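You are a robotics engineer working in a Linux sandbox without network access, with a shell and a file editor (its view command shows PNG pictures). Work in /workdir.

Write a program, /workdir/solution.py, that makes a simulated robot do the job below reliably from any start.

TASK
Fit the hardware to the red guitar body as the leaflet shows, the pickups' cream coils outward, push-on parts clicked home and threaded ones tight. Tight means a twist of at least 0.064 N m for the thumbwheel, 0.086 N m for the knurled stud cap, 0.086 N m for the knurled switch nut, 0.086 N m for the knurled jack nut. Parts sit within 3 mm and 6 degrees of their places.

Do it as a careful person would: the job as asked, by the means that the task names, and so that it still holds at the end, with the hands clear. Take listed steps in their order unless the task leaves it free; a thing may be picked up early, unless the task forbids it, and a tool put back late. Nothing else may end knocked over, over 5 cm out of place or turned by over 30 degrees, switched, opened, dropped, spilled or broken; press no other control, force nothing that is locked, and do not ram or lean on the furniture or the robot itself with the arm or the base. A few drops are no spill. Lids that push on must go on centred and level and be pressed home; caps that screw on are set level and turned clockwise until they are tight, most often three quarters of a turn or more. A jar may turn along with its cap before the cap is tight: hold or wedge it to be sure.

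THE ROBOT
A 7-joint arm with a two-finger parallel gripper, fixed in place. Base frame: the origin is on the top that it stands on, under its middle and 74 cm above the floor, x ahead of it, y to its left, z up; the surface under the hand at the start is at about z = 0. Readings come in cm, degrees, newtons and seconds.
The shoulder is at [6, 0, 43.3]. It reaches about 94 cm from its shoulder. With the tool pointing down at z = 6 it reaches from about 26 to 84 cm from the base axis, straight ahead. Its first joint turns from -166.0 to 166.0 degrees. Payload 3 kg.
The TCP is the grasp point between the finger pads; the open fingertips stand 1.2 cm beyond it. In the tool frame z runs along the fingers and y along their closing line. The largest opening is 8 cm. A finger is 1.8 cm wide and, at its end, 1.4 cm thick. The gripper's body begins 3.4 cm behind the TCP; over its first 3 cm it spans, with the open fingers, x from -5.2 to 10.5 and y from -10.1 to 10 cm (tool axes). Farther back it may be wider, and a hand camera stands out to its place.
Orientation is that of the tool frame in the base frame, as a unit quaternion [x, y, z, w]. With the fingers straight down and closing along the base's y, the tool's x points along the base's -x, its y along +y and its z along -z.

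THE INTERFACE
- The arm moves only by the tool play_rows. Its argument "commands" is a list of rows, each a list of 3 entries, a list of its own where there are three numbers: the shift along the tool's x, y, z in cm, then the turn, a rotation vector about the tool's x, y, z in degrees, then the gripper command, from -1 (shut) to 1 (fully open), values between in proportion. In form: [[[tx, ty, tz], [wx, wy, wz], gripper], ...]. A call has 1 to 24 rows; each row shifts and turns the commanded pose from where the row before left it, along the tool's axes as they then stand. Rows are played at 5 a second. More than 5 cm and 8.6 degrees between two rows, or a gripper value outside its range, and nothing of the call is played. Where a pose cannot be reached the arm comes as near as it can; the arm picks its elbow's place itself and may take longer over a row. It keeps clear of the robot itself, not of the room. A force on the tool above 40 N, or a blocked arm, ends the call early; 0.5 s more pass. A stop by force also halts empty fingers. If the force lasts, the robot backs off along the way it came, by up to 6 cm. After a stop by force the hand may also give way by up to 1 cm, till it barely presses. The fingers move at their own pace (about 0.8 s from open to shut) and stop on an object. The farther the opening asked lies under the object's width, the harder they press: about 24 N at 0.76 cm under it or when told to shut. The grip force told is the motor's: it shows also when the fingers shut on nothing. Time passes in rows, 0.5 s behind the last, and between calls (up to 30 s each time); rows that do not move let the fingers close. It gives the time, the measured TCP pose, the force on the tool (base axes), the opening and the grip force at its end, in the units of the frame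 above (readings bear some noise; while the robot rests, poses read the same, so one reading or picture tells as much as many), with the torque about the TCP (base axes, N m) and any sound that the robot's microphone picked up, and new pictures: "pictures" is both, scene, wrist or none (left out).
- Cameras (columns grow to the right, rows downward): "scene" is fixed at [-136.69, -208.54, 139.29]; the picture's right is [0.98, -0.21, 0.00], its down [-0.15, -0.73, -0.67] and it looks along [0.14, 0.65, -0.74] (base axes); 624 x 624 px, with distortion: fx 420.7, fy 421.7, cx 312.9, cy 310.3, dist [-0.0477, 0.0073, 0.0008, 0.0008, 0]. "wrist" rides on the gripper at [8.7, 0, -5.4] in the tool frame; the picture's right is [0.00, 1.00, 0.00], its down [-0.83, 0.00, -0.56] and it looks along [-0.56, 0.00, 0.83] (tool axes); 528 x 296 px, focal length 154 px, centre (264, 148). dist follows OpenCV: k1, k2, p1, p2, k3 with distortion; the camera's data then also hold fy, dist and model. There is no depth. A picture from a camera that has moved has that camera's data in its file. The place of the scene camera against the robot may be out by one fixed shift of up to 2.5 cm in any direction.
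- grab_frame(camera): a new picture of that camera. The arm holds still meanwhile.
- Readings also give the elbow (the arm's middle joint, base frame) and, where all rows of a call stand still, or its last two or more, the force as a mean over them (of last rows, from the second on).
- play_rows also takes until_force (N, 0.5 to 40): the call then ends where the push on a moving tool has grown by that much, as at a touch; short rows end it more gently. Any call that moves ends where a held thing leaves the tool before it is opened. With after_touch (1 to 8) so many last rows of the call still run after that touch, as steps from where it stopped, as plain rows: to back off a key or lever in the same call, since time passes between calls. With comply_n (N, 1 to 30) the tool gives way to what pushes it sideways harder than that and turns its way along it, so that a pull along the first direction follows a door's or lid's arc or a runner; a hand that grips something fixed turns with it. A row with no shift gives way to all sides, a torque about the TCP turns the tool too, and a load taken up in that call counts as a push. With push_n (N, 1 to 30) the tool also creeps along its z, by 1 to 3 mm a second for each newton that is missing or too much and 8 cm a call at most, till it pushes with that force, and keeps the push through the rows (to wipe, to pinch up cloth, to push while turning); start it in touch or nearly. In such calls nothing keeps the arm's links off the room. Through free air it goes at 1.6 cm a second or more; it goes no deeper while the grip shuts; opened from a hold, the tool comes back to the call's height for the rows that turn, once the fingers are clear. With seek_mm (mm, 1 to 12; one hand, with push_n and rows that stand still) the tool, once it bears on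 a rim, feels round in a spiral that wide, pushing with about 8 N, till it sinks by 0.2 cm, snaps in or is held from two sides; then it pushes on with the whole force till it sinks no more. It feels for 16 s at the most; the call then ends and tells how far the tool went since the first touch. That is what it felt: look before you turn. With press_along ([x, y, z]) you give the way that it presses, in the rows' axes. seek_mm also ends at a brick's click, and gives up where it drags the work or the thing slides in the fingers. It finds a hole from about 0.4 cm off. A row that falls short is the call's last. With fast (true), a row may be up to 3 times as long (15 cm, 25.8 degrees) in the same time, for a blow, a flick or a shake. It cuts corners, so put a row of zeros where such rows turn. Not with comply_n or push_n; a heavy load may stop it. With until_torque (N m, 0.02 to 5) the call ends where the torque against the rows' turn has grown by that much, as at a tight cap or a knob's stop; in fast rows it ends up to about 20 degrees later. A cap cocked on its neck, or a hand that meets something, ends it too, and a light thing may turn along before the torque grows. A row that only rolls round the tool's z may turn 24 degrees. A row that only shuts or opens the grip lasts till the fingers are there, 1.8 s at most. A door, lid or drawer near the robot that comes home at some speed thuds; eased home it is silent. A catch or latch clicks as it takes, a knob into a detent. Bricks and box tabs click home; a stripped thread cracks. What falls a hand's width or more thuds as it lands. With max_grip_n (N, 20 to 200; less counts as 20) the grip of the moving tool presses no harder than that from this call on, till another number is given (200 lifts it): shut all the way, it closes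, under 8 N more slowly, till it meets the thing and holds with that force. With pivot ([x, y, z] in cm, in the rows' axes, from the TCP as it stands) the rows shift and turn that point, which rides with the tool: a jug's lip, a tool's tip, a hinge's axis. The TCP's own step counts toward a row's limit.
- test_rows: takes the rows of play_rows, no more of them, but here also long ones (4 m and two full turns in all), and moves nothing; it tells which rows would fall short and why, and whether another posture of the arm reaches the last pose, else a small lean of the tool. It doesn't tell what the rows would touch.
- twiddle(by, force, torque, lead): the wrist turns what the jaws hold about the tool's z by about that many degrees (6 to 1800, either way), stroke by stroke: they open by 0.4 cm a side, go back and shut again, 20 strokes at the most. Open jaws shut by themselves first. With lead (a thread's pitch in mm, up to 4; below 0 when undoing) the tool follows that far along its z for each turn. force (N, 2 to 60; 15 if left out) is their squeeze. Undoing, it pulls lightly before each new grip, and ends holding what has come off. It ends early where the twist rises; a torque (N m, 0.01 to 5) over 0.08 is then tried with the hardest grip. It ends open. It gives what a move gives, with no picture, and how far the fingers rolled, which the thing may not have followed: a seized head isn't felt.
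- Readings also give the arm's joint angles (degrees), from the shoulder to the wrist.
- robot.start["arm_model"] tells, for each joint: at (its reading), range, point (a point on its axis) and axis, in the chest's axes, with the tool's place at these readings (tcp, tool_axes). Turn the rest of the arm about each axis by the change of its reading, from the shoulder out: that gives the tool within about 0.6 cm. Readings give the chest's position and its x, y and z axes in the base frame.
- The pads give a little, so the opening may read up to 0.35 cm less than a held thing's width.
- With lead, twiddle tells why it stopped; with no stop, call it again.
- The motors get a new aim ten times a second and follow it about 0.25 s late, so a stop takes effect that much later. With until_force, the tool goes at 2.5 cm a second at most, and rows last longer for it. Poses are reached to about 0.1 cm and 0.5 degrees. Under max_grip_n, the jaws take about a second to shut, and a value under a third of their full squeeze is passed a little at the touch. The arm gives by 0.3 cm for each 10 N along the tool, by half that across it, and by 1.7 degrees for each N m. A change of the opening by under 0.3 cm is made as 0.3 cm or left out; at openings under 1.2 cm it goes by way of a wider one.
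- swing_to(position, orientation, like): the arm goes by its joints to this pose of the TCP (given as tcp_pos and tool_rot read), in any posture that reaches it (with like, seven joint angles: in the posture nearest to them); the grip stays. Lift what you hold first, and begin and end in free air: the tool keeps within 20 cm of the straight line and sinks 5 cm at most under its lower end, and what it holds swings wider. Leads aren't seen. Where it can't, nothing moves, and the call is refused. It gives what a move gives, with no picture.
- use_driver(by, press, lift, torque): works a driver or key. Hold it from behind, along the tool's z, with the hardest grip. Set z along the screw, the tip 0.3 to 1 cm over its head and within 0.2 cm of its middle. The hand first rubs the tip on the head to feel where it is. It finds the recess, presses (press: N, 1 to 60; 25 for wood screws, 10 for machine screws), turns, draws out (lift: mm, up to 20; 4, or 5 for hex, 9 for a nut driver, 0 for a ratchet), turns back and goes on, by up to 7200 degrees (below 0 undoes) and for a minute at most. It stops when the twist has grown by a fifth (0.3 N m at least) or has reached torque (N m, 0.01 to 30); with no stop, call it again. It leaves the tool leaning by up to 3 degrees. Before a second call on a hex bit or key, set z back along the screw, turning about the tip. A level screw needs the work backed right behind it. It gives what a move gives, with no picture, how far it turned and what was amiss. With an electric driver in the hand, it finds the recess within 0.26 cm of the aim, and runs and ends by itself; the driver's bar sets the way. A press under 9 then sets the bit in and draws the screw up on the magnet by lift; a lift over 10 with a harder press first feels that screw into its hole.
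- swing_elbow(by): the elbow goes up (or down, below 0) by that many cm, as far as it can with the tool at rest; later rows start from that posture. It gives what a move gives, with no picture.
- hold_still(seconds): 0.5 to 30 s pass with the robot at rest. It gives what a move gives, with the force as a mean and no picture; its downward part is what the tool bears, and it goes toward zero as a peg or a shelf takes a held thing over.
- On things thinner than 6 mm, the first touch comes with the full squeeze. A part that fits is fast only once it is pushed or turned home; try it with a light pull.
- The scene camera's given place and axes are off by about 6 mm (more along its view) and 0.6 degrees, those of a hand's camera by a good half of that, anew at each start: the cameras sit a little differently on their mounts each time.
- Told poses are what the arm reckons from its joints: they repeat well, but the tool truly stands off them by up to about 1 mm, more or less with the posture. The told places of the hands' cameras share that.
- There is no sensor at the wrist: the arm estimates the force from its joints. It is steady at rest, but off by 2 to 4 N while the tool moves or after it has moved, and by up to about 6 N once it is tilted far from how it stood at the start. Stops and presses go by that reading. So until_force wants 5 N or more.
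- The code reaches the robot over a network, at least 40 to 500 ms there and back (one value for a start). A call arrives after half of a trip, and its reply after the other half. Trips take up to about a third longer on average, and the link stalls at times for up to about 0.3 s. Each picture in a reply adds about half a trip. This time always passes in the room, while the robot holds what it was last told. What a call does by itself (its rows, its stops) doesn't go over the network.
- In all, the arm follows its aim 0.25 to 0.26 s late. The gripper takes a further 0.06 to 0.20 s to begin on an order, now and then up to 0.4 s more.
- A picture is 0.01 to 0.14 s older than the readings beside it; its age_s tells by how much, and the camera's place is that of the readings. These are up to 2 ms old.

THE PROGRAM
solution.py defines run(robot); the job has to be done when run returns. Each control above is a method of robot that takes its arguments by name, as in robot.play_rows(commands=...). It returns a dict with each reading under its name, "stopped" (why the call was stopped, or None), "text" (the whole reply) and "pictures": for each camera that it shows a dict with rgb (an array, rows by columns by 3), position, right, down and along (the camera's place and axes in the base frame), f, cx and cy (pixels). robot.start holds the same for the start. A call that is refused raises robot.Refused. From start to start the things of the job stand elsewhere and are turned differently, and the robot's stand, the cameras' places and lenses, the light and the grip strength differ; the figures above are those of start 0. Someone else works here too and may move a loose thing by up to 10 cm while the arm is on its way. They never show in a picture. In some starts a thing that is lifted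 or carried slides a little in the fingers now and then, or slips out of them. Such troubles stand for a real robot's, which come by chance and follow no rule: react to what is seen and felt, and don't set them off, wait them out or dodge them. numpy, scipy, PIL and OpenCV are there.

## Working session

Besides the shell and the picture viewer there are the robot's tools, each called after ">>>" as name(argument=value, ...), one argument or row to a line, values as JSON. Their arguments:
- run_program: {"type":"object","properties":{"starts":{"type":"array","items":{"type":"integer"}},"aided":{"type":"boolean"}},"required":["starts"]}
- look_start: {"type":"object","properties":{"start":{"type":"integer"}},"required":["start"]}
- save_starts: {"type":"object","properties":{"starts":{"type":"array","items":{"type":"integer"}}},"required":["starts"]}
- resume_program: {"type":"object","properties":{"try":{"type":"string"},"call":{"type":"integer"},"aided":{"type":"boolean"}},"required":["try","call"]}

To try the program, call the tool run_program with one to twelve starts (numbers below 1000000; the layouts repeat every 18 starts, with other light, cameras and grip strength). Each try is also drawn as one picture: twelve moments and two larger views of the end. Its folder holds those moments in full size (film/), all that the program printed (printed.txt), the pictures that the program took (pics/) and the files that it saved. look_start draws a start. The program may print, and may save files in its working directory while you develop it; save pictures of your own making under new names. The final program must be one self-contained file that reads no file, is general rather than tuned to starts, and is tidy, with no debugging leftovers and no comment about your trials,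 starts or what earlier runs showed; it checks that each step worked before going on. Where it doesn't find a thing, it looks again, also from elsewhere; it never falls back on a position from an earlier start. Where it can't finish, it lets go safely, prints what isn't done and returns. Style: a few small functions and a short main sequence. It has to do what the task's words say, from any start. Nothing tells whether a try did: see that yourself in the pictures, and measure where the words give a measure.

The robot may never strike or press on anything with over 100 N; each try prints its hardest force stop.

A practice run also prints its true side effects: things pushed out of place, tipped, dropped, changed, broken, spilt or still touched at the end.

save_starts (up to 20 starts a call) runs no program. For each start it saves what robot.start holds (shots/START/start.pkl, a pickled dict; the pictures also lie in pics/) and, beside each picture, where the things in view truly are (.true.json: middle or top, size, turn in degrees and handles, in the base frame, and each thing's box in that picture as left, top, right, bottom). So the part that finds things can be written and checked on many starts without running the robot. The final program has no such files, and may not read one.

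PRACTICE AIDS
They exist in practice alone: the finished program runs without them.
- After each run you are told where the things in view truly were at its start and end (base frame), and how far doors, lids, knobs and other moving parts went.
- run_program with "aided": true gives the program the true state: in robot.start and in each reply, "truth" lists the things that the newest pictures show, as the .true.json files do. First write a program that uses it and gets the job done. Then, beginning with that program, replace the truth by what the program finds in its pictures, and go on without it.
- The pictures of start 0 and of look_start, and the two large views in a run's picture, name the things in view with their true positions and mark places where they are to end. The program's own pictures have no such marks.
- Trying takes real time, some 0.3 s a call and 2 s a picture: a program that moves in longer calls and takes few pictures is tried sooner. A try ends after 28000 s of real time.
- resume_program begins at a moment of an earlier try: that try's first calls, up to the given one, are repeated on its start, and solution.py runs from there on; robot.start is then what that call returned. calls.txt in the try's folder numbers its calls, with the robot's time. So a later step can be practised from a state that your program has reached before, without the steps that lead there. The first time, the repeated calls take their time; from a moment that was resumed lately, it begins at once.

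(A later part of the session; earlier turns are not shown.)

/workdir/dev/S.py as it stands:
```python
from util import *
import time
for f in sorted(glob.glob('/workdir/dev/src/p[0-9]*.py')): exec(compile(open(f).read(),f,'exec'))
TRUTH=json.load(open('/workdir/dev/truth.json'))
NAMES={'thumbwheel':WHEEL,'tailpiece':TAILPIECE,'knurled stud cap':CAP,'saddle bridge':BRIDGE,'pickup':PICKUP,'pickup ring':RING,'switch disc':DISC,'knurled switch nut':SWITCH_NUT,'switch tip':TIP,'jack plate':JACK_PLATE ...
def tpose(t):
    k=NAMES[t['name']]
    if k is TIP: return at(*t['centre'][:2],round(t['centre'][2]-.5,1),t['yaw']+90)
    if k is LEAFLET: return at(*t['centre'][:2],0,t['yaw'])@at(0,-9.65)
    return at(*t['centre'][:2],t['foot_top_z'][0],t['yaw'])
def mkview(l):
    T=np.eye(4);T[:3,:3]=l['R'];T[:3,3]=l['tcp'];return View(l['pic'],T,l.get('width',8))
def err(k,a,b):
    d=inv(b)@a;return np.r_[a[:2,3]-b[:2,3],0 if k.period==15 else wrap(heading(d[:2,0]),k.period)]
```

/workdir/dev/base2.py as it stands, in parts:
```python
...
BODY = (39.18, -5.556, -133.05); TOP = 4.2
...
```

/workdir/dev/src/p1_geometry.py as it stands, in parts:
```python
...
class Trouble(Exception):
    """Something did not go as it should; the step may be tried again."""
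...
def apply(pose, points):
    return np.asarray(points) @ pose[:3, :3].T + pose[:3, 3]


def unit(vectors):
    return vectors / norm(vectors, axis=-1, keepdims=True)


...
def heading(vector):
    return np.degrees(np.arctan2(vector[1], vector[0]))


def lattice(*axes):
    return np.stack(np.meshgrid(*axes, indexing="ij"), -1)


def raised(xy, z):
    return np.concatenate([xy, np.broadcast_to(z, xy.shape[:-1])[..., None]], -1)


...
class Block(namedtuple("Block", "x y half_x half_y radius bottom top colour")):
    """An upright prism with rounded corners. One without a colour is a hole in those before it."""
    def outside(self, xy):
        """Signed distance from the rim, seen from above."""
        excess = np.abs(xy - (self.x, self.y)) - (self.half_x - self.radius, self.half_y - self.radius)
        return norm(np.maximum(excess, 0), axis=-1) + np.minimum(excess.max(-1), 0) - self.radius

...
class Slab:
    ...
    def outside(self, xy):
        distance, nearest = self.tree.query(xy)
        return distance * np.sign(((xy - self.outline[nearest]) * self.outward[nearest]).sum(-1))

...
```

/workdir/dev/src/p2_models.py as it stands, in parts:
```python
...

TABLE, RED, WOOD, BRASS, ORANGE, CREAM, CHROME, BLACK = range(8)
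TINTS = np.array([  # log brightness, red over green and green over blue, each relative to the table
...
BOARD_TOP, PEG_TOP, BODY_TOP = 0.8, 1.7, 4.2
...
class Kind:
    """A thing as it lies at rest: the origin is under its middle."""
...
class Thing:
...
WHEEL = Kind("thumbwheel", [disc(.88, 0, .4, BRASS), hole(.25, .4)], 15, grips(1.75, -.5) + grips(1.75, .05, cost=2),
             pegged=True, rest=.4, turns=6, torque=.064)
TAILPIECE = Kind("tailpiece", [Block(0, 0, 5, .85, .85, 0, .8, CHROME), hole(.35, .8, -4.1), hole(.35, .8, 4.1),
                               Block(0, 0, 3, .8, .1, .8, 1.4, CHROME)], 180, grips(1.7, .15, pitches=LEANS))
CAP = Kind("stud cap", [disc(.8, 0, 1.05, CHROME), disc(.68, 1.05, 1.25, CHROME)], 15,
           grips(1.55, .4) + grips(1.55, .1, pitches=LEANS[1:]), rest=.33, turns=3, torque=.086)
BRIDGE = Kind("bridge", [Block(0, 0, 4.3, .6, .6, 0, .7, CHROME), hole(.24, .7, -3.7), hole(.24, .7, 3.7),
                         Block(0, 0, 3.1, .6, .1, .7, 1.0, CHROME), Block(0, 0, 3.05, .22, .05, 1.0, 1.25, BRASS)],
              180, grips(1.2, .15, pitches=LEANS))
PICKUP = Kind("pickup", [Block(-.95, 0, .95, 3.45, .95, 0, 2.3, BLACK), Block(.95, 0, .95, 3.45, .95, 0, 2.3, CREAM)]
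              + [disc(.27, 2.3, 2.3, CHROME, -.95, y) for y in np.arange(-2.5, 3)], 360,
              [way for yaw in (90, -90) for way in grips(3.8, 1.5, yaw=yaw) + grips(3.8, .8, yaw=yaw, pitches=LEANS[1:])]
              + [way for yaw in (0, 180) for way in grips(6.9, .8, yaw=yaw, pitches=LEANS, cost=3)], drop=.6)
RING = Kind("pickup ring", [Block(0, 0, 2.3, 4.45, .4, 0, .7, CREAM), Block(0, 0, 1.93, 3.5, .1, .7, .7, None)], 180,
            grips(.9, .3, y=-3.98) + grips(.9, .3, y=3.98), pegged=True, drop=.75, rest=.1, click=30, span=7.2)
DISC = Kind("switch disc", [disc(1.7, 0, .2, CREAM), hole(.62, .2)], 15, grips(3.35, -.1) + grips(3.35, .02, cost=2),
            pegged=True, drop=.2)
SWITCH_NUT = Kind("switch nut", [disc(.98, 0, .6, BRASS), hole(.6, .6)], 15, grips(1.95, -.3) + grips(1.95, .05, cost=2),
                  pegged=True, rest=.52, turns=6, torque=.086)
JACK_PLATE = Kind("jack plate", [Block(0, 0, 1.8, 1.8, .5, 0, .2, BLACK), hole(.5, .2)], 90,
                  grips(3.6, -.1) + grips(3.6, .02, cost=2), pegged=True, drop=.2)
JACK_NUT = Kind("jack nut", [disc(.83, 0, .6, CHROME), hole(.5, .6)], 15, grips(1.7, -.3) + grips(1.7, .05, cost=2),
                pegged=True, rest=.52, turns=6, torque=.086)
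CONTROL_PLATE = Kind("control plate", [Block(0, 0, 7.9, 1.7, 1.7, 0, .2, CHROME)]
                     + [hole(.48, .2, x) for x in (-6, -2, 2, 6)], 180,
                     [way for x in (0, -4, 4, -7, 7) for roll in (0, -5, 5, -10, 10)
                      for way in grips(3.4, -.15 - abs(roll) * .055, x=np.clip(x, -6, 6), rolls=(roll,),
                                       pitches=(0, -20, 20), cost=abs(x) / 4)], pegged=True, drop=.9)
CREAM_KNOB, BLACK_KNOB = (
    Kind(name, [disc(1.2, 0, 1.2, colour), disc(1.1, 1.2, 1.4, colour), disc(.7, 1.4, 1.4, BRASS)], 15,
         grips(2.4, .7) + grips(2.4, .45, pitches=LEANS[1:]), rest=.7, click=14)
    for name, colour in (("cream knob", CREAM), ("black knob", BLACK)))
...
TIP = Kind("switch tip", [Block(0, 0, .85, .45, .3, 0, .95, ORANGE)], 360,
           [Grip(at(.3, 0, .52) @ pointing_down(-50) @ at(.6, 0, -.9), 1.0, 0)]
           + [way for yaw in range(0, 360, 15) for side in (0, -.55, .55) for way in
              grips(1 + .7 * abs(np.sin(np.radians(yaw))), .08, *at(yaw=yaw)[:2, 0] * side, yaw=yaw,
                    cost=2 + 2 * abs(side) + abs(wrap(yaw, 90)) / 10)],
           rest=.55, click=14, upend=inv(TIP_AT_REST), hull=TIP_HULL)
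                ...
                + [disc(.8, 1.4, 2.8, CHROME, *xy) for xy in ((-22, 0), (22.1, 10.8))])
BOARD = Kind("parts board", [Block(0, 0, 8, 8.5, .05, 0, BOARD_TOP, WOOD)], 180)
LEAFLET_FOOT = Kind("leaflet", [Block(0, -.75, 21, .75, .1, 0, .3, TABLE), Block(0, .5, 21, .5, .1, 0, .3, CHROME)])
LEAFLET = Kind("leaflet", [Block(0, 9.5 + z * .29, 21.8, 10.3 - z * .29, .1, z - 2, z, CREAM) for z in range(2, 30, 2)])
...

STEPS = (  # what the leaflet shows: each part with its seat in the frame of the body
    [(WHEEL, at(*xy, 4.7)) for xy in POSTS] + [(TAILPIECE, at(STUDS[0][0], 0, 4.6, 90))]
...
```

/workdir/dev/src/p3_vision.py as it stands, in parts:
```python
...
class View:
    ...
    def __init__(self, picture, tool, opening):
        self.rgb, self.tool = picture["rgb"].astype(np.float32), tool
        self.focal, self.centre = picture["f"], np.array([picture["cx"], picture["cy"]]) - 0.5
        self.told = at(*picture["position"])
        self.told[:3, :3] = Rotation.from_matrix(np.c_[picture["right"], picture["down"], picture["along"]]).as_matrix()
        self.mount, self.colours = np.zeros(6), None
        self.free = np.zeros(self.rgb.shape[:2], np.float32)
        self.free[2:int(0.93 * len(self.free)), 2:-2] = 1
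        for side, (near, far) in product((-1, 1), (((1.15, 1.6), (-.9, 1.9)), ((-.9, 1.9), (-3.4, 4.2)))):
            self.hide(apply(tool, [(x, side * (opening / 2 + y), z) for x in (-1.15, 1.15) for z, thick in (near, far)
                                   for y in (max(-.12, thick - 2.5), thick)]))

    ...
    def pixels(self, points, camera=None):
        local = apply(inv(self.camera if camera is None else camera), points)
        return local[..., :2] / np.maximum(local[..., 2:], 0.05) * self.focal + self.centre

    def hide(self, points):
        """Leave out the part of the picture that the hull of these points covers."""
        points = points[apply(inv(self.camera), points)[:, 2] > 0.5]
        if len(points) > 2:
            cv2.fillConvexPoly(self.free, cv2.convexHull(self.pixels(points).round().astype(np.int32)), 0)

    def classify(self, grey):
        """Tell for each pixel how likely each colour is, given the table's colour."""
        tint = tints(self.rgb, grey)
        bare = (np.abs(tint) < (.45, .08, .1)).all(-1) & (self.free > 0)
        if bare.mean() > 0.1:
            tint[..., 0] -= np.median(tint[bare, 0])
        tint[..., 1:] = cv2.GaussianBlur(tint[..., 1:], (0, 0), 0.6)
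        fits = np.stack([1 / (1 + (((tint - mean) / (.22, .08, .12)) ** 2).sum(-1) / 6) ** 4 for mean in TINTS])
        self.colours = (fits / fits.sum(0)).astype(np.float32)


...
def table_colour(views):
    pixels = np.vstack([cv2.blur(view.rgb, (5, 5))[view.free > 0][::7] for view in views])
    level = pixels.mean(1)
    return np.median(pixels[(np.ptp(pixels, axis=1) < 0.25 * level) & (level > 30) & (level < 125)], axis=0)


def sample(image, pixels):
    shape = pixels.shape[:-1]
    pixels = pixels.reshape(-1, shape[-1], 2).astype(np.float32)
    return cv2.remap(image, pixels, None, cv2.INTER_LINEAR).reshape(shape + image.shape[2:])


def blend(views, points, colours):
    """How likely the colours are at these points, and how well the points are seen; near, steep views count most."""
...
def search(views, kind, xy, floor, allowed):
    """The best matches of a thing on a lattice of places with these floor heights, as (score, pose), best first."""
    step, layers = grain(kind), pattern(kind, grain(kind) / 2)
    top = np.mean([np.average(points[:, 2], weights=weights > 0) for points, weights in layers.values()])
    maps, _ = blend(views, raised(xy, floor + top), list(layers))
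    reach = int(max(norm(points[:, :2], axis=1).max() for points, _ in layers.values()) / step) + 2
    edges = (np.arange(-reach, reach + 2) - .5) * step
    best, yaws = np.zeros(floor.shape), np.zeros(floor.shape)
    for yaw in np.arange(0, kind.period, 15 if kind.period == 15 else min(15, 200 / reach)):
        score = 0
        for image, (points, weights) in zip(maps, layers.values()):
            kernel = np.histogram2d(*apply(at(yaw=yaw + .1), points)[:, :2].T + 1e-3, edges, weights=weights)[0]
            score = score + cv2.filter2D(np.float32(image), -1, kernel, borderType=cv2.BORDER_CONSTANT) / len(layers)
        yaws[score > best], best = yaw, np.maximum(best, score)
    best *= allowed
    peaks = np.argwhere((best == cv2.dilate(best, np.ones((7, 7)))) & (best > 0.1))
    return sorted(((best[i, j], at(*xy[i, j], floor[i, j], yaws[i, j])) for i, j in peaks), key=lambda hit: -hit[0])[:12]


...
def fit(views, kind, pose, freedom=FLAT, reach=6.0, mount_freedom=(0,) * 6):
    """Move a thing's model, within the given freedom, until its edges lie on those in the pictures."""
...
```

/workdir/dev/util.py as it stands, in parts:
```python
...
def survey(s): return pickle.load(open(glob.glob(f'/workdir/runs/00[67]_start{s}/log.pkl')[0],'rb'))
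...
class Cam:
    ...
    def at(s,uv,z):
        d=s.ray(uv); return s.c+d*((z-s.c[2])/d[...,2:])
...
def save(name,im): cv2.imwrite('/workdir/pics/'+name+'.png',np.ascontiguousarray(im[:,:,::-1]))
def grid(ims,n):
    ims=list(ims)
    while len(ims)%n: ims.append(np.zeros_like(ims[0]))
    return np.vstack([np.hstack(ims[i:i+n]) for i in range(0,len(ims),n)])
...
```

View /workdir/pics/a.png

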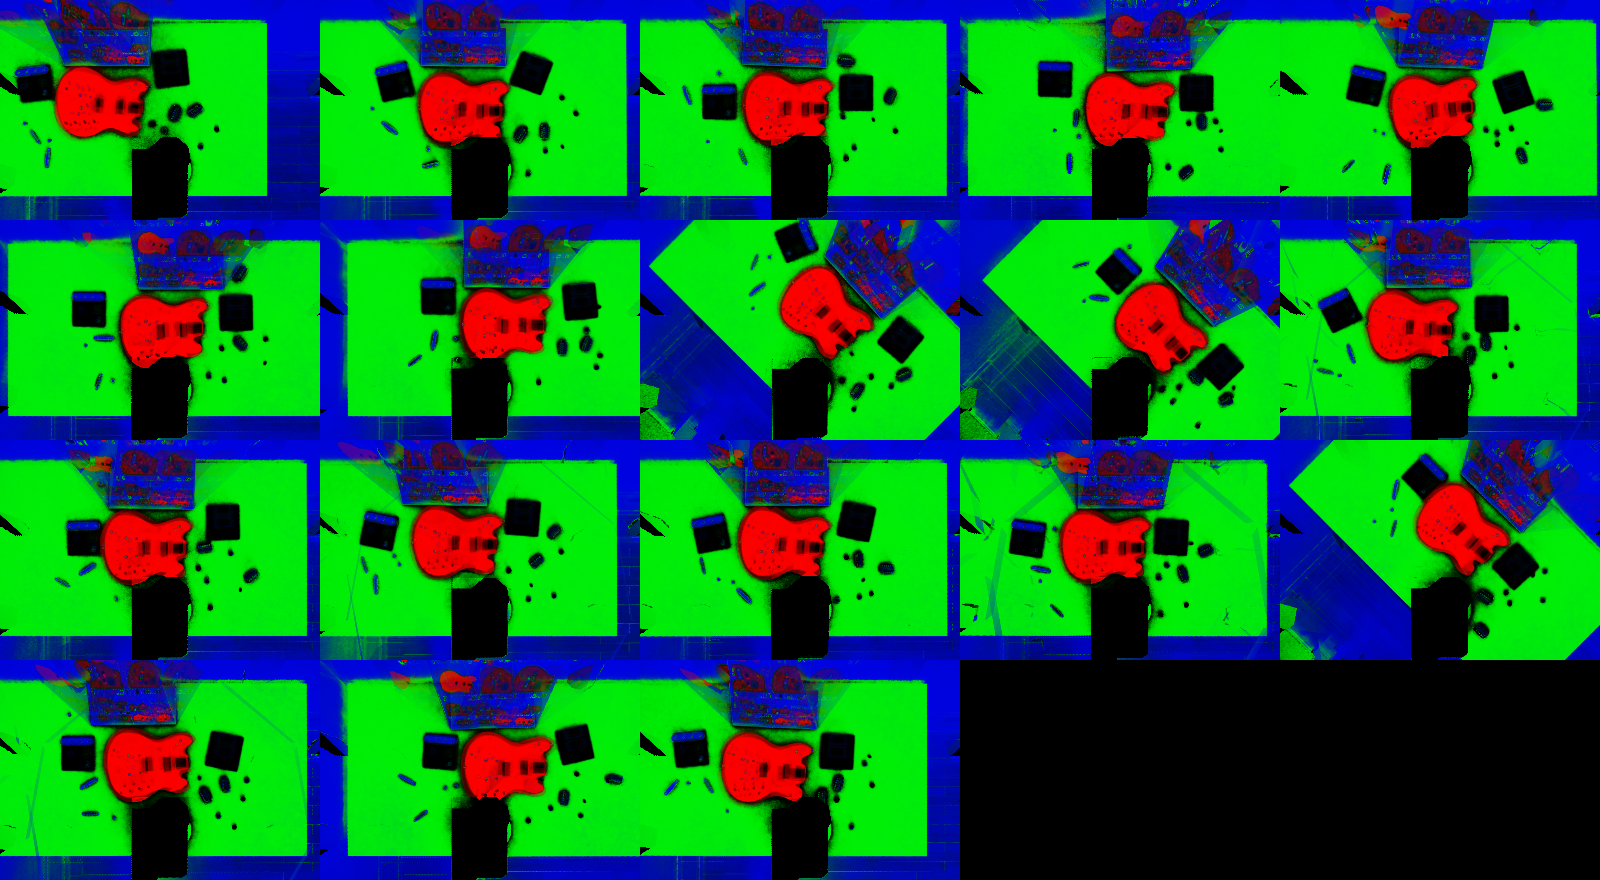

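```bash
cd /workdir/dev/src; sed -i 's/int(0.93 \* len/int(0.89 * len/' p3_vision.py; cat > p4_scene.py <<'E'

# ---------------------------------------------------------------- what lies where

def distance(things, points, steep=1.0):
    """Distance of each point from the nearest of the things; heights count `steep` times."""
    nearest = np.full(len(points), 9.0)
    for thing in things:
        local = apply(inv(thing.pose), points)
        for block in thing.kind.blocks:
            rise = np.maximum(block.bottom - local[:, 2], local[:, 2] - block.top) * steep
            close = rise < nearest
            if block.colour is not None and close.any():
                gap = np.maximum(block.outside(local[close, :2]), rise[close])
                nearest[close] = np.minimum(nearest[close], gap)
    return nearest


def beside(thing, xy):
    """Distance of places from a thing's outline, seen from above."""
    local = apply(inv(thing.pose), raised(xy, 0))[..., :2]
    return np.min([block.outside(local) for block in thing.kind.blocks if block.colour is not None], axis=0)


def corners(thing):
    return apply(thing.pose, np.vstack([raised(block.rim()[::2], z) for block in thing.kind.blocks
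                                        for z in (block.bottom, block.top) if block.colour is not None]))


class Scene:
    """The places of the table, the body, the leaflet, the boards and the parts."""

    def __init__(self):
        self.table = self.body = self.leaflet = None
        self.boards, self.loose, self.pegs, self.steps_done = [], [], [], []

    def fitted(self):
        return [Thing(kind, self.body.pose @ seat @ kind.upend) for kind, seat in self.steps_done]

    def obstacles(self, but=None):
        fixed = [Thing(STAND, at()), self.body, self.body and Thing(FITTINGS, self.body.pose), self.leaflet]
        return [thing for thing in fixed + self.boards + self.pegs + self.loose + self.fitted() if thing not in (None, but)]

    def shade(self, view):
        """Leave out of a view what the stand and the leaflet hide."""
        for block in STAND.blocks:
            view.hide(corners(Thing(Kind("", [block]), at())))
        if self.leaflet:
            view.hide(corners(self.leaflet))

    def find_furniture(self, views):
        xy = lattice(np.arange(-45, 105, .5), np.arange(-100, 100, .5))
        level = np.zeros(xy.shape[:2])
        (bare,), _ = blend(views, raised(xy, 0), [TABLE])
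        _, labels, sizes, _ = cv2.connectedComponentsWithStats(cv2.erode(np.uint8(bare > .7), np.ones((5, 5))))
        middle, (long, wide), yaw = cv2.minAreaRect(np.float32(xy[labels == 1 + sizes[1:, 4].argmax()]))
        self.table = Thing(Kind("table", [Block(0, 0, long / 2 + 1, wide / 2 + 1, 0, -9, 0, TABLE)]), at(*middle, 0, yaw))
        inland = beside(self.table, xy) < -7
        hits = search(views, BODY, xy, level, inland)
        if not hits or hits[0][0] < .4:
            raise Trouble("the guitar body is not in sight")
        self.body = Thing(BODY, fit(views, BODY, hits[0][1], mount_freedom=MOUNT_PLAY).pose)
        inland &= beside(self.body, xy) > 0
        hits = [pose for score, pose in search(views, LEAFLET_FOOT, xy, level, inland)
                if unit(pose[:2, 3] - self.body.pose[:2, 3]) @ pose[:2, 1] > 0]
        self.leaflet = Thing(LEAFLET, hits[0]) if hits else None
        for view in views:
            self.shade(view)
        self.boards = []
        for score, pose in search(views, BOARD, xy, level, inland):
            if score > .35 and all(beside(board, pose[:2, 3]) > 5 for board in self.boards):
                self.boards.append(Thing(BOARD, fit(views, BOARD, pose).pose))

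    def floor(self, kind, xy):
        """Height at which a part of this kind would lie at these places."""
        level = np.zeros(xy.shape[:-1])
        for board in self.boards:
            level[beside(board, xy) < 0] = PEG_TOP if kind.pegged else BOARD_TOP
        level[beside(self.body, xy) < 0] = BODY_TOP
        return level

    def find_parts(self, views, wanted):
        """Find the wanted parts; where two matches overlap, the one that explains more of the pictures stands."""
        low, high = corners(self.table)[:, :2].min(0), corners(self.table)[:, :2].max(0)
        xy = lattice(*(np.arange(max(a, -70), min(b, 90), .2) for a, b in zip(low, high)))
        allowed = (beside(self.table, xy) < -3) & (distance(
            self.fitted() + [Thing(FITTINGS, self.body.pose)], raised(xy, 5).reshape(-1, 3), 0) > .5).reshape(xy.shape[:2])
        floors = {pegged: self.floor(kind, xy) for pegged, kind in ((True, WHEEL), (False, CAP))}
        hits = [(score, Thing(kind, pose)) for kind in dict.fromkeys(wanted)
                for score, pose in search(views, kind, xy, floors[kind.pegged], allowed)]
        self.hits = hits
        self.loose, missing = [], list(wanted)
        for score, thing in sorted(hits, key=lambda hit: -hit[0]):
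            if thing.kind in missing and all(beside(other, thing.pose[:2, 3]) > .3 for other in self.loose):
                self.loose.append(thing)
                missing.remove(thing.kind)
        return missing


MOUNT_PLAY = (.3, .3, .3, .4, .4, .4)

E
cd ..; cat > t.py <<'E'
from S import *
import collections
good=collections.defaultdict(list);bad=collections.defaultdict(list)
for s in range(18):
    V=[mkview(l) for l in survey(s)[1:]];g=table_colour(V);sc=Scene();t0=time.time()
    for v in V: v.classify(g);sc.shade(v)
    tr={k:[tpose(t) for t in TRUTH[str(s)] if NAMES[t['name']] is k] for k in NAMES.values()}
    sc.find_furniture(V);t1=time.time()
    print(s,'table',sc.table.pose[:2,3],np.array(sc.table.kind.blocks[0][2:4]),round(heading(sc.table.pose[:2,0])),'leaf',[(inv(t)@sc.leaflet.pose)[:2,3].round(1).tolist()+[round(err(LEAFLET,sc.leaflet.pose,t)[2])] for t in tr[LEAFLET]],'boards',[min([err(BOARD,b.pose,t) for t in tr[BOARD]],key=norm).round(1).tolist() for b in sc.boards])
    m=sc.find_parts(V,[k for k,_ in STEPS]);t2=time.time()
    for k in dict.fromkeys(k for k,_ in STEPS):
        if not tr[k]: continue
        H=[(a,t) for a,t in sc.hits if t.kind is k]
        for T in tr[k]: good[k.name].append(max([a for a,t in H if norm(t.pose[:2,3]-T[:2,3])<.8]+[0]))
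        b=[(a,t) for a,t in H if min(norm(t.pose[:2,3]-T[:2,3]) for T in tr[k])>2.5]
        if b:
            near=min(TRUTH[str(s)],key=lambda t:norm(t['centre'][:2]-b[0][1].pose[:2,3]));bad[k.name].append((round(float(b[0][0]),2),near['name'][-6:] if norm(near['centre'][:2]-b[0][1].pose[:2,3])<5 else '?'))
    print('   ',round(t1-t0,1),round(t2-t1,1),[k.name for k in m],[(t.kind.name,t.pose[:2,3].round()) for t in sc.loose if tr[t.kind] and min(norm(t.pose[:2,3]-T[:2,3]) for T in tr[t.kind])>.8])
for k in good: print(k,np.percentile(good[k],[0,10,50,100]),sorted(bad[k])[::-1][:7])
E
timeout 570 python t.py
```

```text
0 table [30.25 59.75] [40.75 43.25] 90 leaf [[3.0, 0.8, -3]] boards [[-1.8, 0.3, -89.9]]
    3.0 4.5 ['switch nut', 'cream knob', 'cream knob', 'black knob'] [('bridge', array([69., 54.])), ('switch tip', array([21., 44.])), ('pickup ring', array([44., 67.])), ('pickup ring', array([40., 65.])), ('pickup', array([63., 50.])), ('pickup', array([70., 55.])), ('black knob', array([40., 57.]))]Traceback (most recent call last):
  File "/workdir/dev/t.py", line 8, in <module>
    sc.find_furniture(V);t1=time.time()
    ~~~~~~~~~~~~~~~~~^^^
  File "/workdir/dev/src/p4_scene.py", line 60, in find_furniture
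    raise Trouble("the guitar body is not in sight")
S.Trouble: the guitar body is not in sight
```

```bash
cd /workdir/dev; python - <<'E'
import re
s=open('src/p4_scene.py').read()
s=s.replace("""        _, labels, sizes, _ = cv2.connectedComponentsWithStats(cv2.erode(np.uint8(bare > .7), np.ones((5, 5))))
        middle, (long, wide), yaw = cv2.minAreaRect(np.float32(xy[labels == 1 + sizes[1:, 4].argmax()]))
""","""        _, patches = cv2.connectedComponents(cv2.erode(np.uint8(bare > .7), np.ones((5, 5))))
        near = patches[(norm(xy, axis=-1) < 45) & (patches > 0)]
        middle, (long, wide), yaw = cv2.minAreaRect(np.float32(xy[np.isin(patches, np.flatnonzero(np.bincount(near) > 200))]))
""")
open('src/p4_scene.py','w').write(s)
E
timeout 570 python t.py
```

```text
0 table [30.75 26.  ] [74.5  43.75] 90 leaf [[3.0, 0.8, -3]] boards [[-0.7, 0.5, -89.9], [-1.8, 0.3, -89.9]]
    3.3 8.5 [] [('control plate', array([62., 52.])), ('bridge', array([70., 54.]))]
1 table [30.75 11.5 ] [80.   43.75] 90 leaf [[-48.8, -21.9, 144]] boards [[-7.5, 68.0, -55.4], [-0.0, 0.1, -0.1]]
    3.1 9.2 [] [('tailpiece', array([52., -5.]))]Traceback (most recent call last):
  File "/workdir/dev/t.py", line 9, in <module>
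    print(s,'table',sc.table.pose[:2,3],np.array(sc.table.kind.blocks[0][2:4]),round(heading(sc.table.pose[:2,0])),'leaf',[(inv(t)@sc.leaflet.pose)[:2,3].round(1).tolist()+[round(err(LEAFLET,sc.leaflet.pose,t)[2])] for t in tr[LEAFLET]],'boards',[min([err(BOARD,b.pose,t) for t in tr[BOARD]],key=norm).round(1).tolist() for b in sc.boards])
                                                                                                                                   ^^^^^^^^^^^^^^^
AttributeError: 'NoneType' object has no attribute 'pose'
```

```bash
cd /workdir/dev; cat > t2.py <<'E'
from S import *
ims=[]
for s in (0,1,2,14):
    V=[mkview(l) for l in survey(s)[1:]];g=table_colour(V);sc=Scene()
    for v in V: v.classify(g);sc.shade(v)
    T=[tpose(t) for t in TRUTH[str(s)] if t['name']=='leaflet'][0]
    P=apply(T,raised(lattice(np.arange(-30,30,.1),np.arange(12,-6,-.1)).transpose(1,0,2),0))
    m,w=blend(V,P,[TABLE,CREAM,CHROME]);a=(np.dstack([m[1],m[0],m[2]])*255).astype('u1')
    b=np.clip(sample(V[3].rgb,V[3].pixels(P))*1.3,0,255).astype('u1');c=np.clip(sample(V[9].rgb,V[9].pixels(P))*1.3,0,255).astype('u1')
    for im in(a,b,c): cv2.line(im,(90,120),(510,120),(255,255,0));ims.append(im)
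save('a',grid(ims,3))
E
python t2.py
```

```text
(no output)
```

View /workdir/pics/a.png

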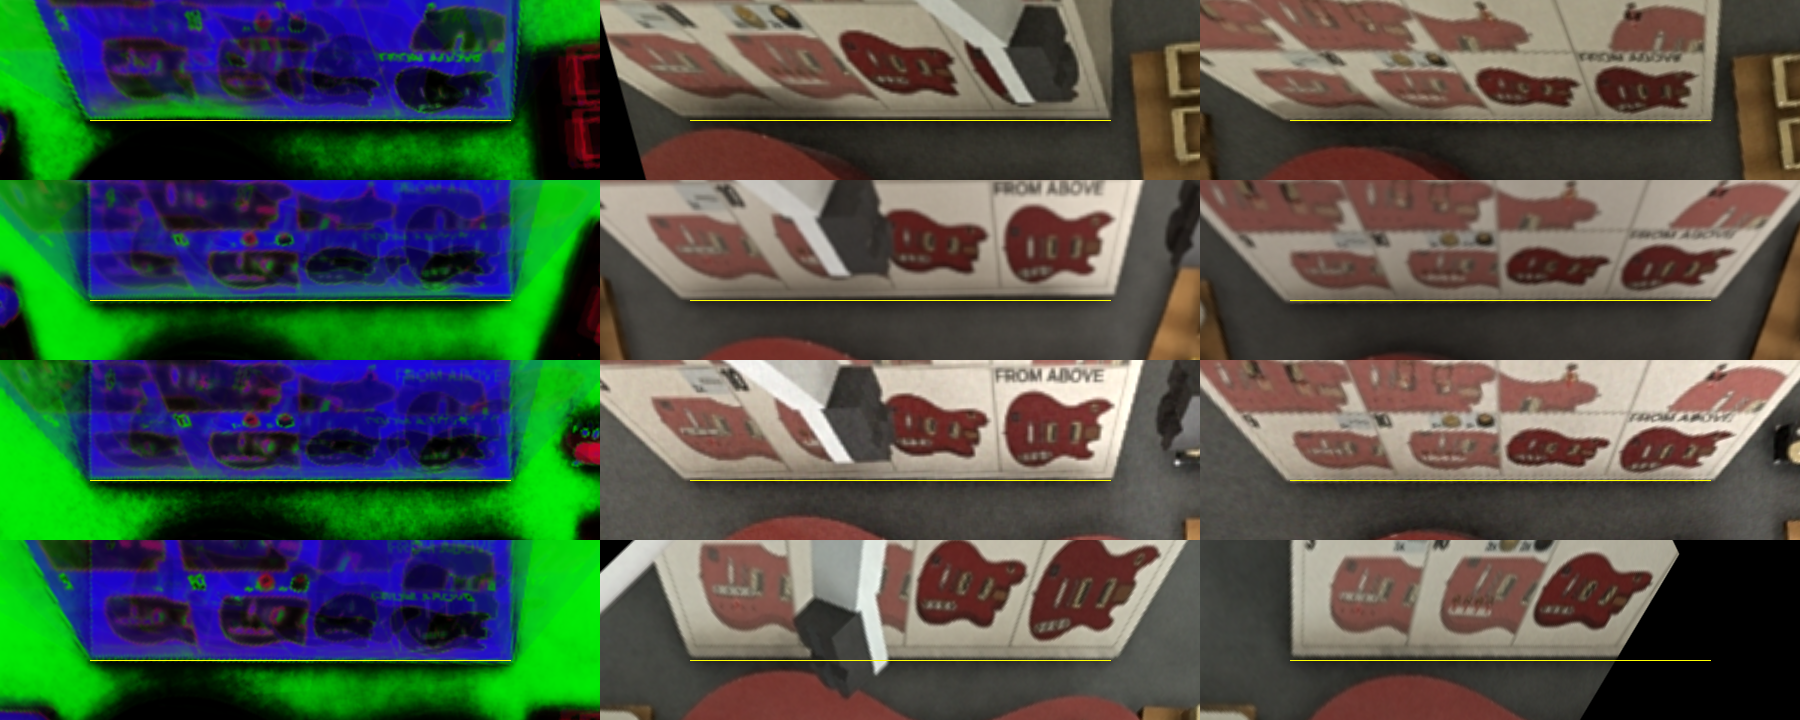

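```bash
cd /workdir/dev; python - <<'E'
s=open('src/p2_models.py').read()
a=s.index('LEAFLET_FOOT =');b=s.index('STAND =')
s=s[:a]+'''LEAFLET_FOOT = Kind("leaflet", [Block(0, 7, 21, 7, .1, 0, 0, CHROME)])
LEAFLET = Kind("leaflet", [Block(0, 9.3 + z * .29, 21.5, 10.7 - z * .29, .1, z - 2, z, CHROME) for z in range(2, 30, 2)],
               hull=np.array([(x, z * .577, z) for x in (-21, 21) for z in (0, 26.4)]))
'''+s[b:]
open('src/p2_models.py','w').write(s)
s=open('src/p4_scene.py').read()
s=s.replace("Thing(LEAFLET, hits[0]) if hits","Thing(LEAFLET, fit(views, LEAFLET, hits[0], reach=12).pose) if hits")
s=s.replace("if score > .35 and all(beside(board","if score > .3 and all(beside(board")
open('src/p4_scene.py','w').write(s)
s=open('src/p3_vision.py').read()
s=s.replace("min(15, 200 / reach)","np.clip(200 // reach, 3, 15)")
open('src/p3_vision.py','w').write(s)
E
timeout 570 python t.py
```

```text
0 table [30.75 26.  ] [74.5  43.75] 90 leaf [[1.9, 4.7, 0]] boards [[-0.1, -0.0, 0.1], [-1.8, 0.3, 89.8]]
    3.6 8.5 [] [('jack nut', array([64., 52.])), ('bridge', array([70., 54.]))]
1 table [30.75 11.5 ] [80.   43.75] 90 leaf [[4.4, 4.7, 1]] boards [[-7.5, 68.0, -55.4], [-0.0, 0.1, -0.1]]
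    3.3 9.6 [] [('jack nut', array([62., 31.]))]
2 table [30.75 11.25] [79.25 43.75] 90 leaf [[4.1, 4.7, 0]] boards [[0.0, 0.0, -0.0], [-2.0, 0.5, -89.9]]
    3.3 9.3 [] [('bridge', array([70., 32.]))]
3 table [30.61  1.38] [43.96 79.92] 0 leaf [[3.4, 4.1, -3]] boards [[-0.1, -0.0, -0.1], [-3.0, -0.6, 89.5]]
    3.2 9.1 [] [('control plate', array([68., 10.]))]
4 table [30.08  6.85] [43.96 79.89] 0 leaf [[6.3, 4.3, 0]] boards [[-2.3, -0.0, 89.5], [0.0, 0.0, 0.4]]
    3.4 9.8 [] [('jack nut', array([71., 20.]))]
5 table [30.78  1.44] [44.14 80.  ] 1 leaf [[6.1, 4.1, -1]] boards [[-3.1, -0.3, -86.3], [-0.1, 0.0, 0.2]]
    3.4 10.3 [] [('control plate', array([ 52., -22.])), ('jack nut', array([63., 10.]))]
6 table [30.75 -8.75] [80.25 44.25] 90 leaf [[8.5, 4.3, 0]] boards [[-2.9, -0.5, -89.9], [-0.1, 0.0, 0.3]]
    3.5 9.3 [] [('stud cap', array([64.,  5.]))]
7 table [37.25 -6.5 ] [80.02 43.96] 45 leaf [[-40.5, 14.4, 47]] boards [[-0.1, 0.1, -0.3], [47.7, 53.8, 63.2]]
    3.6 15.7 [] []
8 table [ 29.5 -13.5] [80.2  44.13] 45 leaf [[67.8, 15.9, -43]] boards [[0.1, 0.1, 0.4], [-1.6, 1.3, 86.6]]
    3.7 15.8 [] []
9 table [30.5  16.25] [79.25 43.5 ] 90 leaf [[5.9, 4.1, -2]] boards [[-0.0, -0.1, -0.5], [-1.9, -1.6, -89.5]]
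    3.4 9.6 [] [('jack nut', array([ 52., -10.]))]
10 table [30.75 11.  ] [79.5  43.75] 90 leaf [] boards [[7.7, -69.4, 0.1], [-2.8, -0.6, -89.7]]
    3.5 10.2 [] [('stud cap', array([69., 27.]))]
11 table [30.5 16. ] [79.5 43.5] 90 leaf [[5.0, 4.5, 0]] boards [[-0.6, 0.5, 89.6], [-9.9, 71.8, 82.4]]
    3.6 9.6 [] [('control plate', array([45., 55.]))]
12 table [30.5 11. ] [44. 80.] 0 leaf [[6.1, 4.8, 0]] boards [[0.0, -0.0, -0.0], [-2.6, -0.6, -84.6]]
    3.7 9.5 [] [('bridge', array([70., 30.]))]
13 table [30.25 11.  ] [43.25 78.5 ] 0 leaf [[11.2, 4.5, 2]] boards [[-0.0, -0.1, -0.5], [-2.7, -0.2, 90.0]]
    3.3 8.8 [] [('control plate', array([41., 51.])), ('jack nut', array([-4., 77.]))]
14 table [36.64 -6.95] [79.47 43.71] 45 leaf [[4.8, 7.6, -17]] boards [[-0.1, -0.0, -0.2], [-2.2, 1.7, 89.6]]
    3.2 14.6 [] [('jack nut', array([37., 29.]))]
15 table [30.5 11. ] [79.  43.5] 90 leaf [[6.1, 4.6, 0]] boards [[-0.1, -0.0, -0.4], [-2.9, -0.6, 89.9]]
    3.4 8.9 [] [('jack nut', array([ 8., 43.]))]
16 table [30.63 -8.19] [80.79 44.12] 90 leaf [[5.3, 4.1, -2]] boards [[-0.1, -0.1, -0.0], [-3.1, 0.7, 89.7]]
    3.4 8.3 [] [('jack nut', array([ 5., 37.]))]
17 table [30.75 20.75] [79.75 44.25] 90 leaf [[4.7, 4.0, -1]] boards [[-1.3, 72.1, -81.5], [-0.1, -0.1, 0.2]]
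    3.1 9.0 [] [('pickup', array([17., -9.]))]
thumbwheel [0.24 0.54 0.58 0.64] [(0.38, 'e knob'), (0.38, 'ch nut'), (0.38, 'ch nut'), (0.37, 'ch nut'), (0.37, 'ch nut'), (0.37, 'ch nut'), (0.36, 'ch nut')]
tailpiece [0.51 0.53 0.57 0.6 ] [(0.55, '?'), (0.5, '?'), (0.49, '?'), (0.49, '?'), (0.49, '?'), (0.48, '?'), (0.48, '?')]
stud cap [0.   0.55 0.62 0.66] [(0.49, '?'), (0.44, '?'), (0.43, '?'), (0.42, 'lpiece'), (0.42, 'bridge'), (0.41, 'bridge'), (0.41, '?')]
bridge [0.14 0.15 0.18 0.23] [(0.21, '?'), (0.19, '?'), (0.18, 'lpiece'), (0.18, '?'), (0.18, '?'), (0.18, '?'), (0.17, 'lpiece')]
pickup [0.   0.4  0.46 0.57] [(0.27, 'pickup'), (0.25, 'pickup'), (0.24, 'pickup'), (0.24, 'pickup'), (0.23, 'pickup'), (0.23, 'pickup'), (0.2, 'pickup')]
pickup ring [0.45 0.53 0.55 0.6 ] [(0.25, 'p ring'), (0.25, ' board'), (0.25, ' board'), (0.25, ' board'), (0.25, ' board'), (0.25, ' board'), (0.25, ' board')]
switch disc [0.61 0.64 0.68 0.71] [(0.32, 'e knob'), (0.31, 'e knob'), (0.3, 'e knob'), (0.3, 'e knob'), (0.3, 'e knob'), (0.3, 'e knob'), (0.29, 'e knob')]
switch nut [0.29 0.32 0.4  0.44] [(0.41, 'bwheel'), (0.4, 'bwheel'), (0.39, 'bwheel'), (0.39, 'bwheel'), (0.39, 'bwheel'), (0.38, 'bwheel'), (0.38, 'bwheel')]
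switch tip [0.3  0.34 0.42 0.56] [(0.24, '?'), (0.23, '?'), (0.2, '?'), (0.17, 'r body'), (0.17, '?'), (0.16, 'p ring'), (0.16, '?')]
jack plate [0.67 0.7  0.74 0.77] [(0.47, '?'), (0.44, '?'), (0.44, '?'), (0.43, '?'), (0.42, '?'), (0.4, '?'), (0.4, '?')]
jack nut [0.   0.   0.26 0.33] [(0.49, 'lpiece'), (0.48, 'lpiece'), (0.48, 'lpiece'), (0.47, 'lpiece'), (0.47, 'lpiece'), (0.47, 'lpiece'), (0.46, 'lpiece')]
control plate [0.   0.2  0.35 0.44] [(0.44, '?'), (0.34, '?'), (0.34, '?'), (0.33, '?'), (0.33, ' plate'), (0.32, ' plate'), (0.31, '?')]
cream knob [0.45 0.54 0.57 0.65] [(0.33, 'e knob'), (0.32, 'e knob'), (0.32, 'e knob'), (0.31, 'e knob'), (0.31, 'e knob'), (0.31, 'e knob'), (0.3, 'e knob')]
black knob [0.28 0.3  0.4  0.46] [(0.29, 'e knob'), (0.29, 'e knob'), (0.29, 'e knob'), (0.29, 'bwheel'), (0.29, 'bwheel'), (0.29, 'bwheel'), (0.29, 'bwheel')]
```

```bash
cd /workdir/dev; python - <<'E'
s=open('src/p2_models.py').read()
s=s.replace("CHROME, BLACK = range(8)","CHROME, BLACK, LIGHT = range(9)  # LIGHT is all but TABLE and BLACK")
s=s.replace('[Block(0, 7, 21, 7, .1, 0, 0, CHROME)])','[Block(0, 0, 21, 7, .1, 0, 0, LIGHT)], 180)')
s=s.replace('z - 2, z, CHROME) for z','z - 2, z, LIGHT) for z')
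s=s.replace('BOARD_TOP, WOOD)], 180)','BOARD_TOP, LIGHT)], 180)')
s=s.replace("[Block(0, 0, 4.3, .6, .6, 0, .7, CHROME)","[Block(0, 0, 4.3, .6, .6, 0, .7, LIGHT)").replace(".7, 1.0, CHROME), Block(0, 0, 3.05, .22, .05, 1.0, 1.25, BRASS)",".7, 1.0, LIGHT), Block(0, 0, 3.05, .22, .05, 1.0, 1.25, LIGHT)")
s=s.replace('''STEPS = (''','''PLAINEST_FIRST = [CONTROL_PLATE, RING, PICKUP, TAILPIECE, DISC, JACK_PLATE, CREAM_KNOB, BLACK_KNOB, WHEEL, SWITCH_NUT, TIP,
                  BRIDGE, CAP, JACK_NUT]
STEPS = (''')
open('src/p2_models.py','w').write(s)
s=open('src/p3_vision.py').read()
s=s.replace("""        self.colours = (fits / fits.sum(0)).astype(np.float32)
""","""        fits /= fits.sum(0)
        self.colours = np.float32([*fits, 1 - fits[TABLE] - fits[BLACK]])
""")
s=s.replace("key=lambda hit: -hit[0])[:12]","key=lambda hit: -hit[0])[:60]")
open('src/p3_vision.py','w').write(s)
s=open('src/p4_scene.py').read()
a=s.index("        inland &= beside(self.body");b=s.index("        for view in views:\n            self.shade")
s=s[:a]+'''        inland &= beside(self.body, xy) > 7
        for score, pose in search(views, LEAFLET_FOOT, xy, level, inland)[:1]:
            away = (pose[:2, 3] - self.body.pose[:2, 3]) @ pose[:2, 1] > 0
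            self.leaflet = Thing(LEAFLET, fit(views, LEAFLET, pose @ at(yaw=0 if away else 180) @ at(y=-7), reach=12).pose)
'''+s[b:]
a=s.index("        hits = [(score, Thing(kind, pose))");b=s.index("        return missing")
s=s[:a]+'''        self.loose, missing, self.hits = [], list(wanted), []
        for kind in (kind for kind in PLAINEST_FIRST if kind in wanted):
            hits = search(views, kind, xy, floors[kind.pegged], allowed)
            for score, pose in sorted(hits, key=lambda hit: -hit[0] - .15 * (hit[1][2, 3] == PEG_TOP)):
                if all(beside(other, pose[:2, 3]) > .4 for other in self.loose):
                    self.hits.append((score, Thing(kind, pose)))
                    if kind in missing:
                        self.loose.append(Thing(kind, pose))
                        missing.remove(kind)
'''+s[b:]
open('src/p4_scene.py','w').write(s)
E
timeout 570 python t.py
```

```text
0 table [30.75 26.  ] [74.5  43.75] 90 leaf [[-0.1, 0.2, 0]] boards [[-0.1, -0.0, 0.1], [-0.1, -0.0, -0.1]]
    3.2 8.8 [] [('thumbwheel', array([44.,  2.])), ('switch nut', array([36., 70.]))]
1 table [30.75 11.5 ] [80.   43.75] 90 leaf [[-0.1, 0.2, 0]] boards [[-0.0, 0.1, -0.1], [-0.1, -0.0, -0.4]]
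    3.2 10.5 [] []
2 table [30.75 11.25] [79.25 43.75] 90 leaf [[-0.1, 0.3, 0]] boards [[0.0, 0.0, -0.0], [0.1, -0.0, 0.3]]
    3.1 9.7 [] [('bridge', array([18., -1.]))]
3 table [30.61  1.38] [43.96 79.92] 0 leaf [[0.0, 0.0, 0]] boards [[-0.1, -0.0, -0.1], [0.0, -0.2, -0.5]]
    3.0 9.4 [] []
4 table [30.08  6.85] [43.96 79.89] 0 leaf [[3.0, 0.1, 0]] boards [[0.0, 0.0, 0.4], [-0.1, -0.0, -0.4]]
    2.9 9.5 [] []
5 table [30.78  1.44] [44.14 80.  ] 1 leaf [[-0.3, 0.0, 0]] boards [[-0.1, 0.0, 0.2], [-0.1, -0.1, 0.5]]
    2.6 9.0 [] []
6 table [30.75 -8.75] [80.25 44.25] 90 leaf [[-0.1, 0.1, 0]] boards [[-0.1, -0.0, 0.2], [0.4, 0.6, -89.8]]
    2.5 7.9 [] [('stud cap', array([ 51., -29.]))]
7 table [37.25 -6.5 ] [80.02 43.96] 45 leaf [[2.0, 0.1, 0]] boards [[-0.1, 0.1, -0.3], [49.0, 52.0, -27.0]]
    2.7 12.9 [] [('bridge', array([ 76., -19.]))]
8 table [ 29.5 -13.5] [80.2  44.13] 45 leaf [[-3.6, 0.2, 0]] boards [[0.1, 0.1, 0.4], [-0.0, 0.1, 0.1]]
    2.6 13.9 [] []
9 table [30.5  16.25] [79.25 43.5 ] 90 leaf [[0.0, 0.2, -1]] boards [[-0.0, -0.1, -0.5], [-0.0, -0.0, 0.4]]
    2.7 8.2 [] []
10 table [30.75 11.  ] [79.5  43.75] 90 leaf [] boards [[7.7, -69.4, 0.1], [0.0, -0.0, 0.4]]
    2.9 9.0 [] [('bridge', array([18., -1.]))]
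11 table [30.5 16. ] [79.5 43.5] 90 leaf [[-4.1, 0.1, -1]] boards [[-0.1, -0.1, -0.5], [-6.5, 71.5, -8.0]]
    2.8 9.1 [] []
12 table [30.5 11. ] [44. 80.] 0 leaf [[-0.1, 0.1, 0]] boards [[0.0, -0.0, -0.0], [-0.1, 0.0, 0.5]]
    3.0 9.8 [] []
13 table [30.25 11.  ] [43.25 78.5 ] 0 leaf [[2.7, 0.3, 0]] boards [[-0.0, -0.1, -0.5], [0.2, -0.1, -0.2]]
    2.7 9.4 [] [('jack nut', array([-4., 77.]))]
14 table [36.64 -6.95] [79.47 43.71] 45 leaf [[1.2, 0.3, 0]] boards [[-0.1, -0.0, -0.2], [0.0, -0.2, -0.1]]
    3.1 14.3 [] []
15 table [30.5 11. ] [79.  43.5] 90 leaf [[-0.1, 0.1, 0]] boards [[-0.1, -0.0, -0.4], [-0.0, -0.0, 0.0]]
    2.9 8.8 [] []
16 table [30.63 -8.19] [80.79 44.12] 90 leaf [[-4.3, 0.1, -1]] boards [[-0.1, -0.1, -0.0], [-0.0, -0.0, -0.2]]
    2.9 8.6 [] []
17 table [30.75 20.75] [79.75 44.25] 90 leaf [[0.1, 0.2, -1]] boards [[-0.1, -0.1, 0.2], [1.2, 72.8, 8.5]]
    2.8 8.7 [] [('pickup', array([17., -9.]))]
thumbwheel [0.24 0.54 0.58 0.64] [(0.38, 'ch nut'), (0.38, 'ch nut'), (0.37, 'ch nut'), (0.37, 'ch nut'), (0.37, 'ch nut'), (0.36, 'ch nut'), (0.36, 'ch nut')]
tailpiece [0.51 0.53 0.57 0.6 ] [(0.55, '?'), (0.39, '?'), (0.38, '?'), (0.31, '?'), (0.29, 'bridge'), (0.28, 'bridge'), (0.27, 'bridge')]
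stud cap [0.   0.56 0.62 0.66] [(0.49, '?'), (0.42, 'bridge'), (0.4, '?'), (0.39, '?'), (0.38, '?'), (0.37, 'bridge'), (0.37, '?')]
bridge [0.46 0.47 0.56 0.68] [(0.6, '?'), (0.57, '?'), (0.57, '?'), (0.56, '?'), (0.55, '?'), (0.52, '?'), (0.51, '?')]
pickup [0.   0.4  0.46 0.57] [(0.18, 'pickup'), (0.18, '?'), (0.17, 'pickup'), (0.17, 'ch tip'), (0.16, 'pickup'), (0.15, 'pickup'), (0.15, 'pickup')]
pickup ring [0.49 0.53 0.55 0.6 ] [(0.25, 'p ring'), (0.25, ' board'), (0.25, ' board'), (0.25, ' board'), (0.25, ' board'), (0.25, ' board'), (0.24, ' board')]
switch disc [0.61 0.64 0.68 0.71] [(0.3, 'e knob'), (0.2, ' board'), (0.18, 'p ring'), (0.18, ' board'), (0.18, ' board'), (0.18, ' board'), (0.17, ' board')]
switch nut [0.   0.31 0.4  0.44] [(0.17, 'bwheel')]
switch tip [0.3  0.34 0.42 0.56] [(0.24, '?'), (0.23, '?'), (0.17, 'r body'), (0.17, '?'), (0.16, '?'), (0.15, 'r body'), (0.15, ' board')]
jack plate [0.67 0.7  0.74 0.77] [(0.47, '?'), (0.44, '?'), (0.44, '?'), (0.43, '?'), (0.42, '?'), (0.4, '?'), (0.4, '?')]
jack nut [0.18 0.21 0.26 0.33] [(0.4, '?'), (0.29, 'bridge'), (0.27, '?'), (0.26, '?'), (0.25, '?'), (0.25, '?'), (0.24, '?')]
control plate [0.54 0.57 0.59 0.64] [(0.31, '?'), (0.31, '?'), (0.29, '?'), (0.14, ' board'), (0.14, ' board'), (0.14, ' board'), (0.14, ' board')]
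cream knob [0.45 0.54 0.57 0.65] [(0.33, 'e knob'), (0.32, 'e knob'), (0.32, 'e knob'), (0.31, 'e knob'), (0.31, 'e knob'), (0.31, 'e knob'), (0.3, 'e knob')]
black knob [0.28 0.3  0.4  0.46] [(0.29, 'bwheel'), (0.29, 'bwheel'), (0.29, 'bwheel'), (0.29, 'bwheel'), (0.28, 'bwheel'), (0.27, 'bwheel'), (0.27, 'bwheel')]
```

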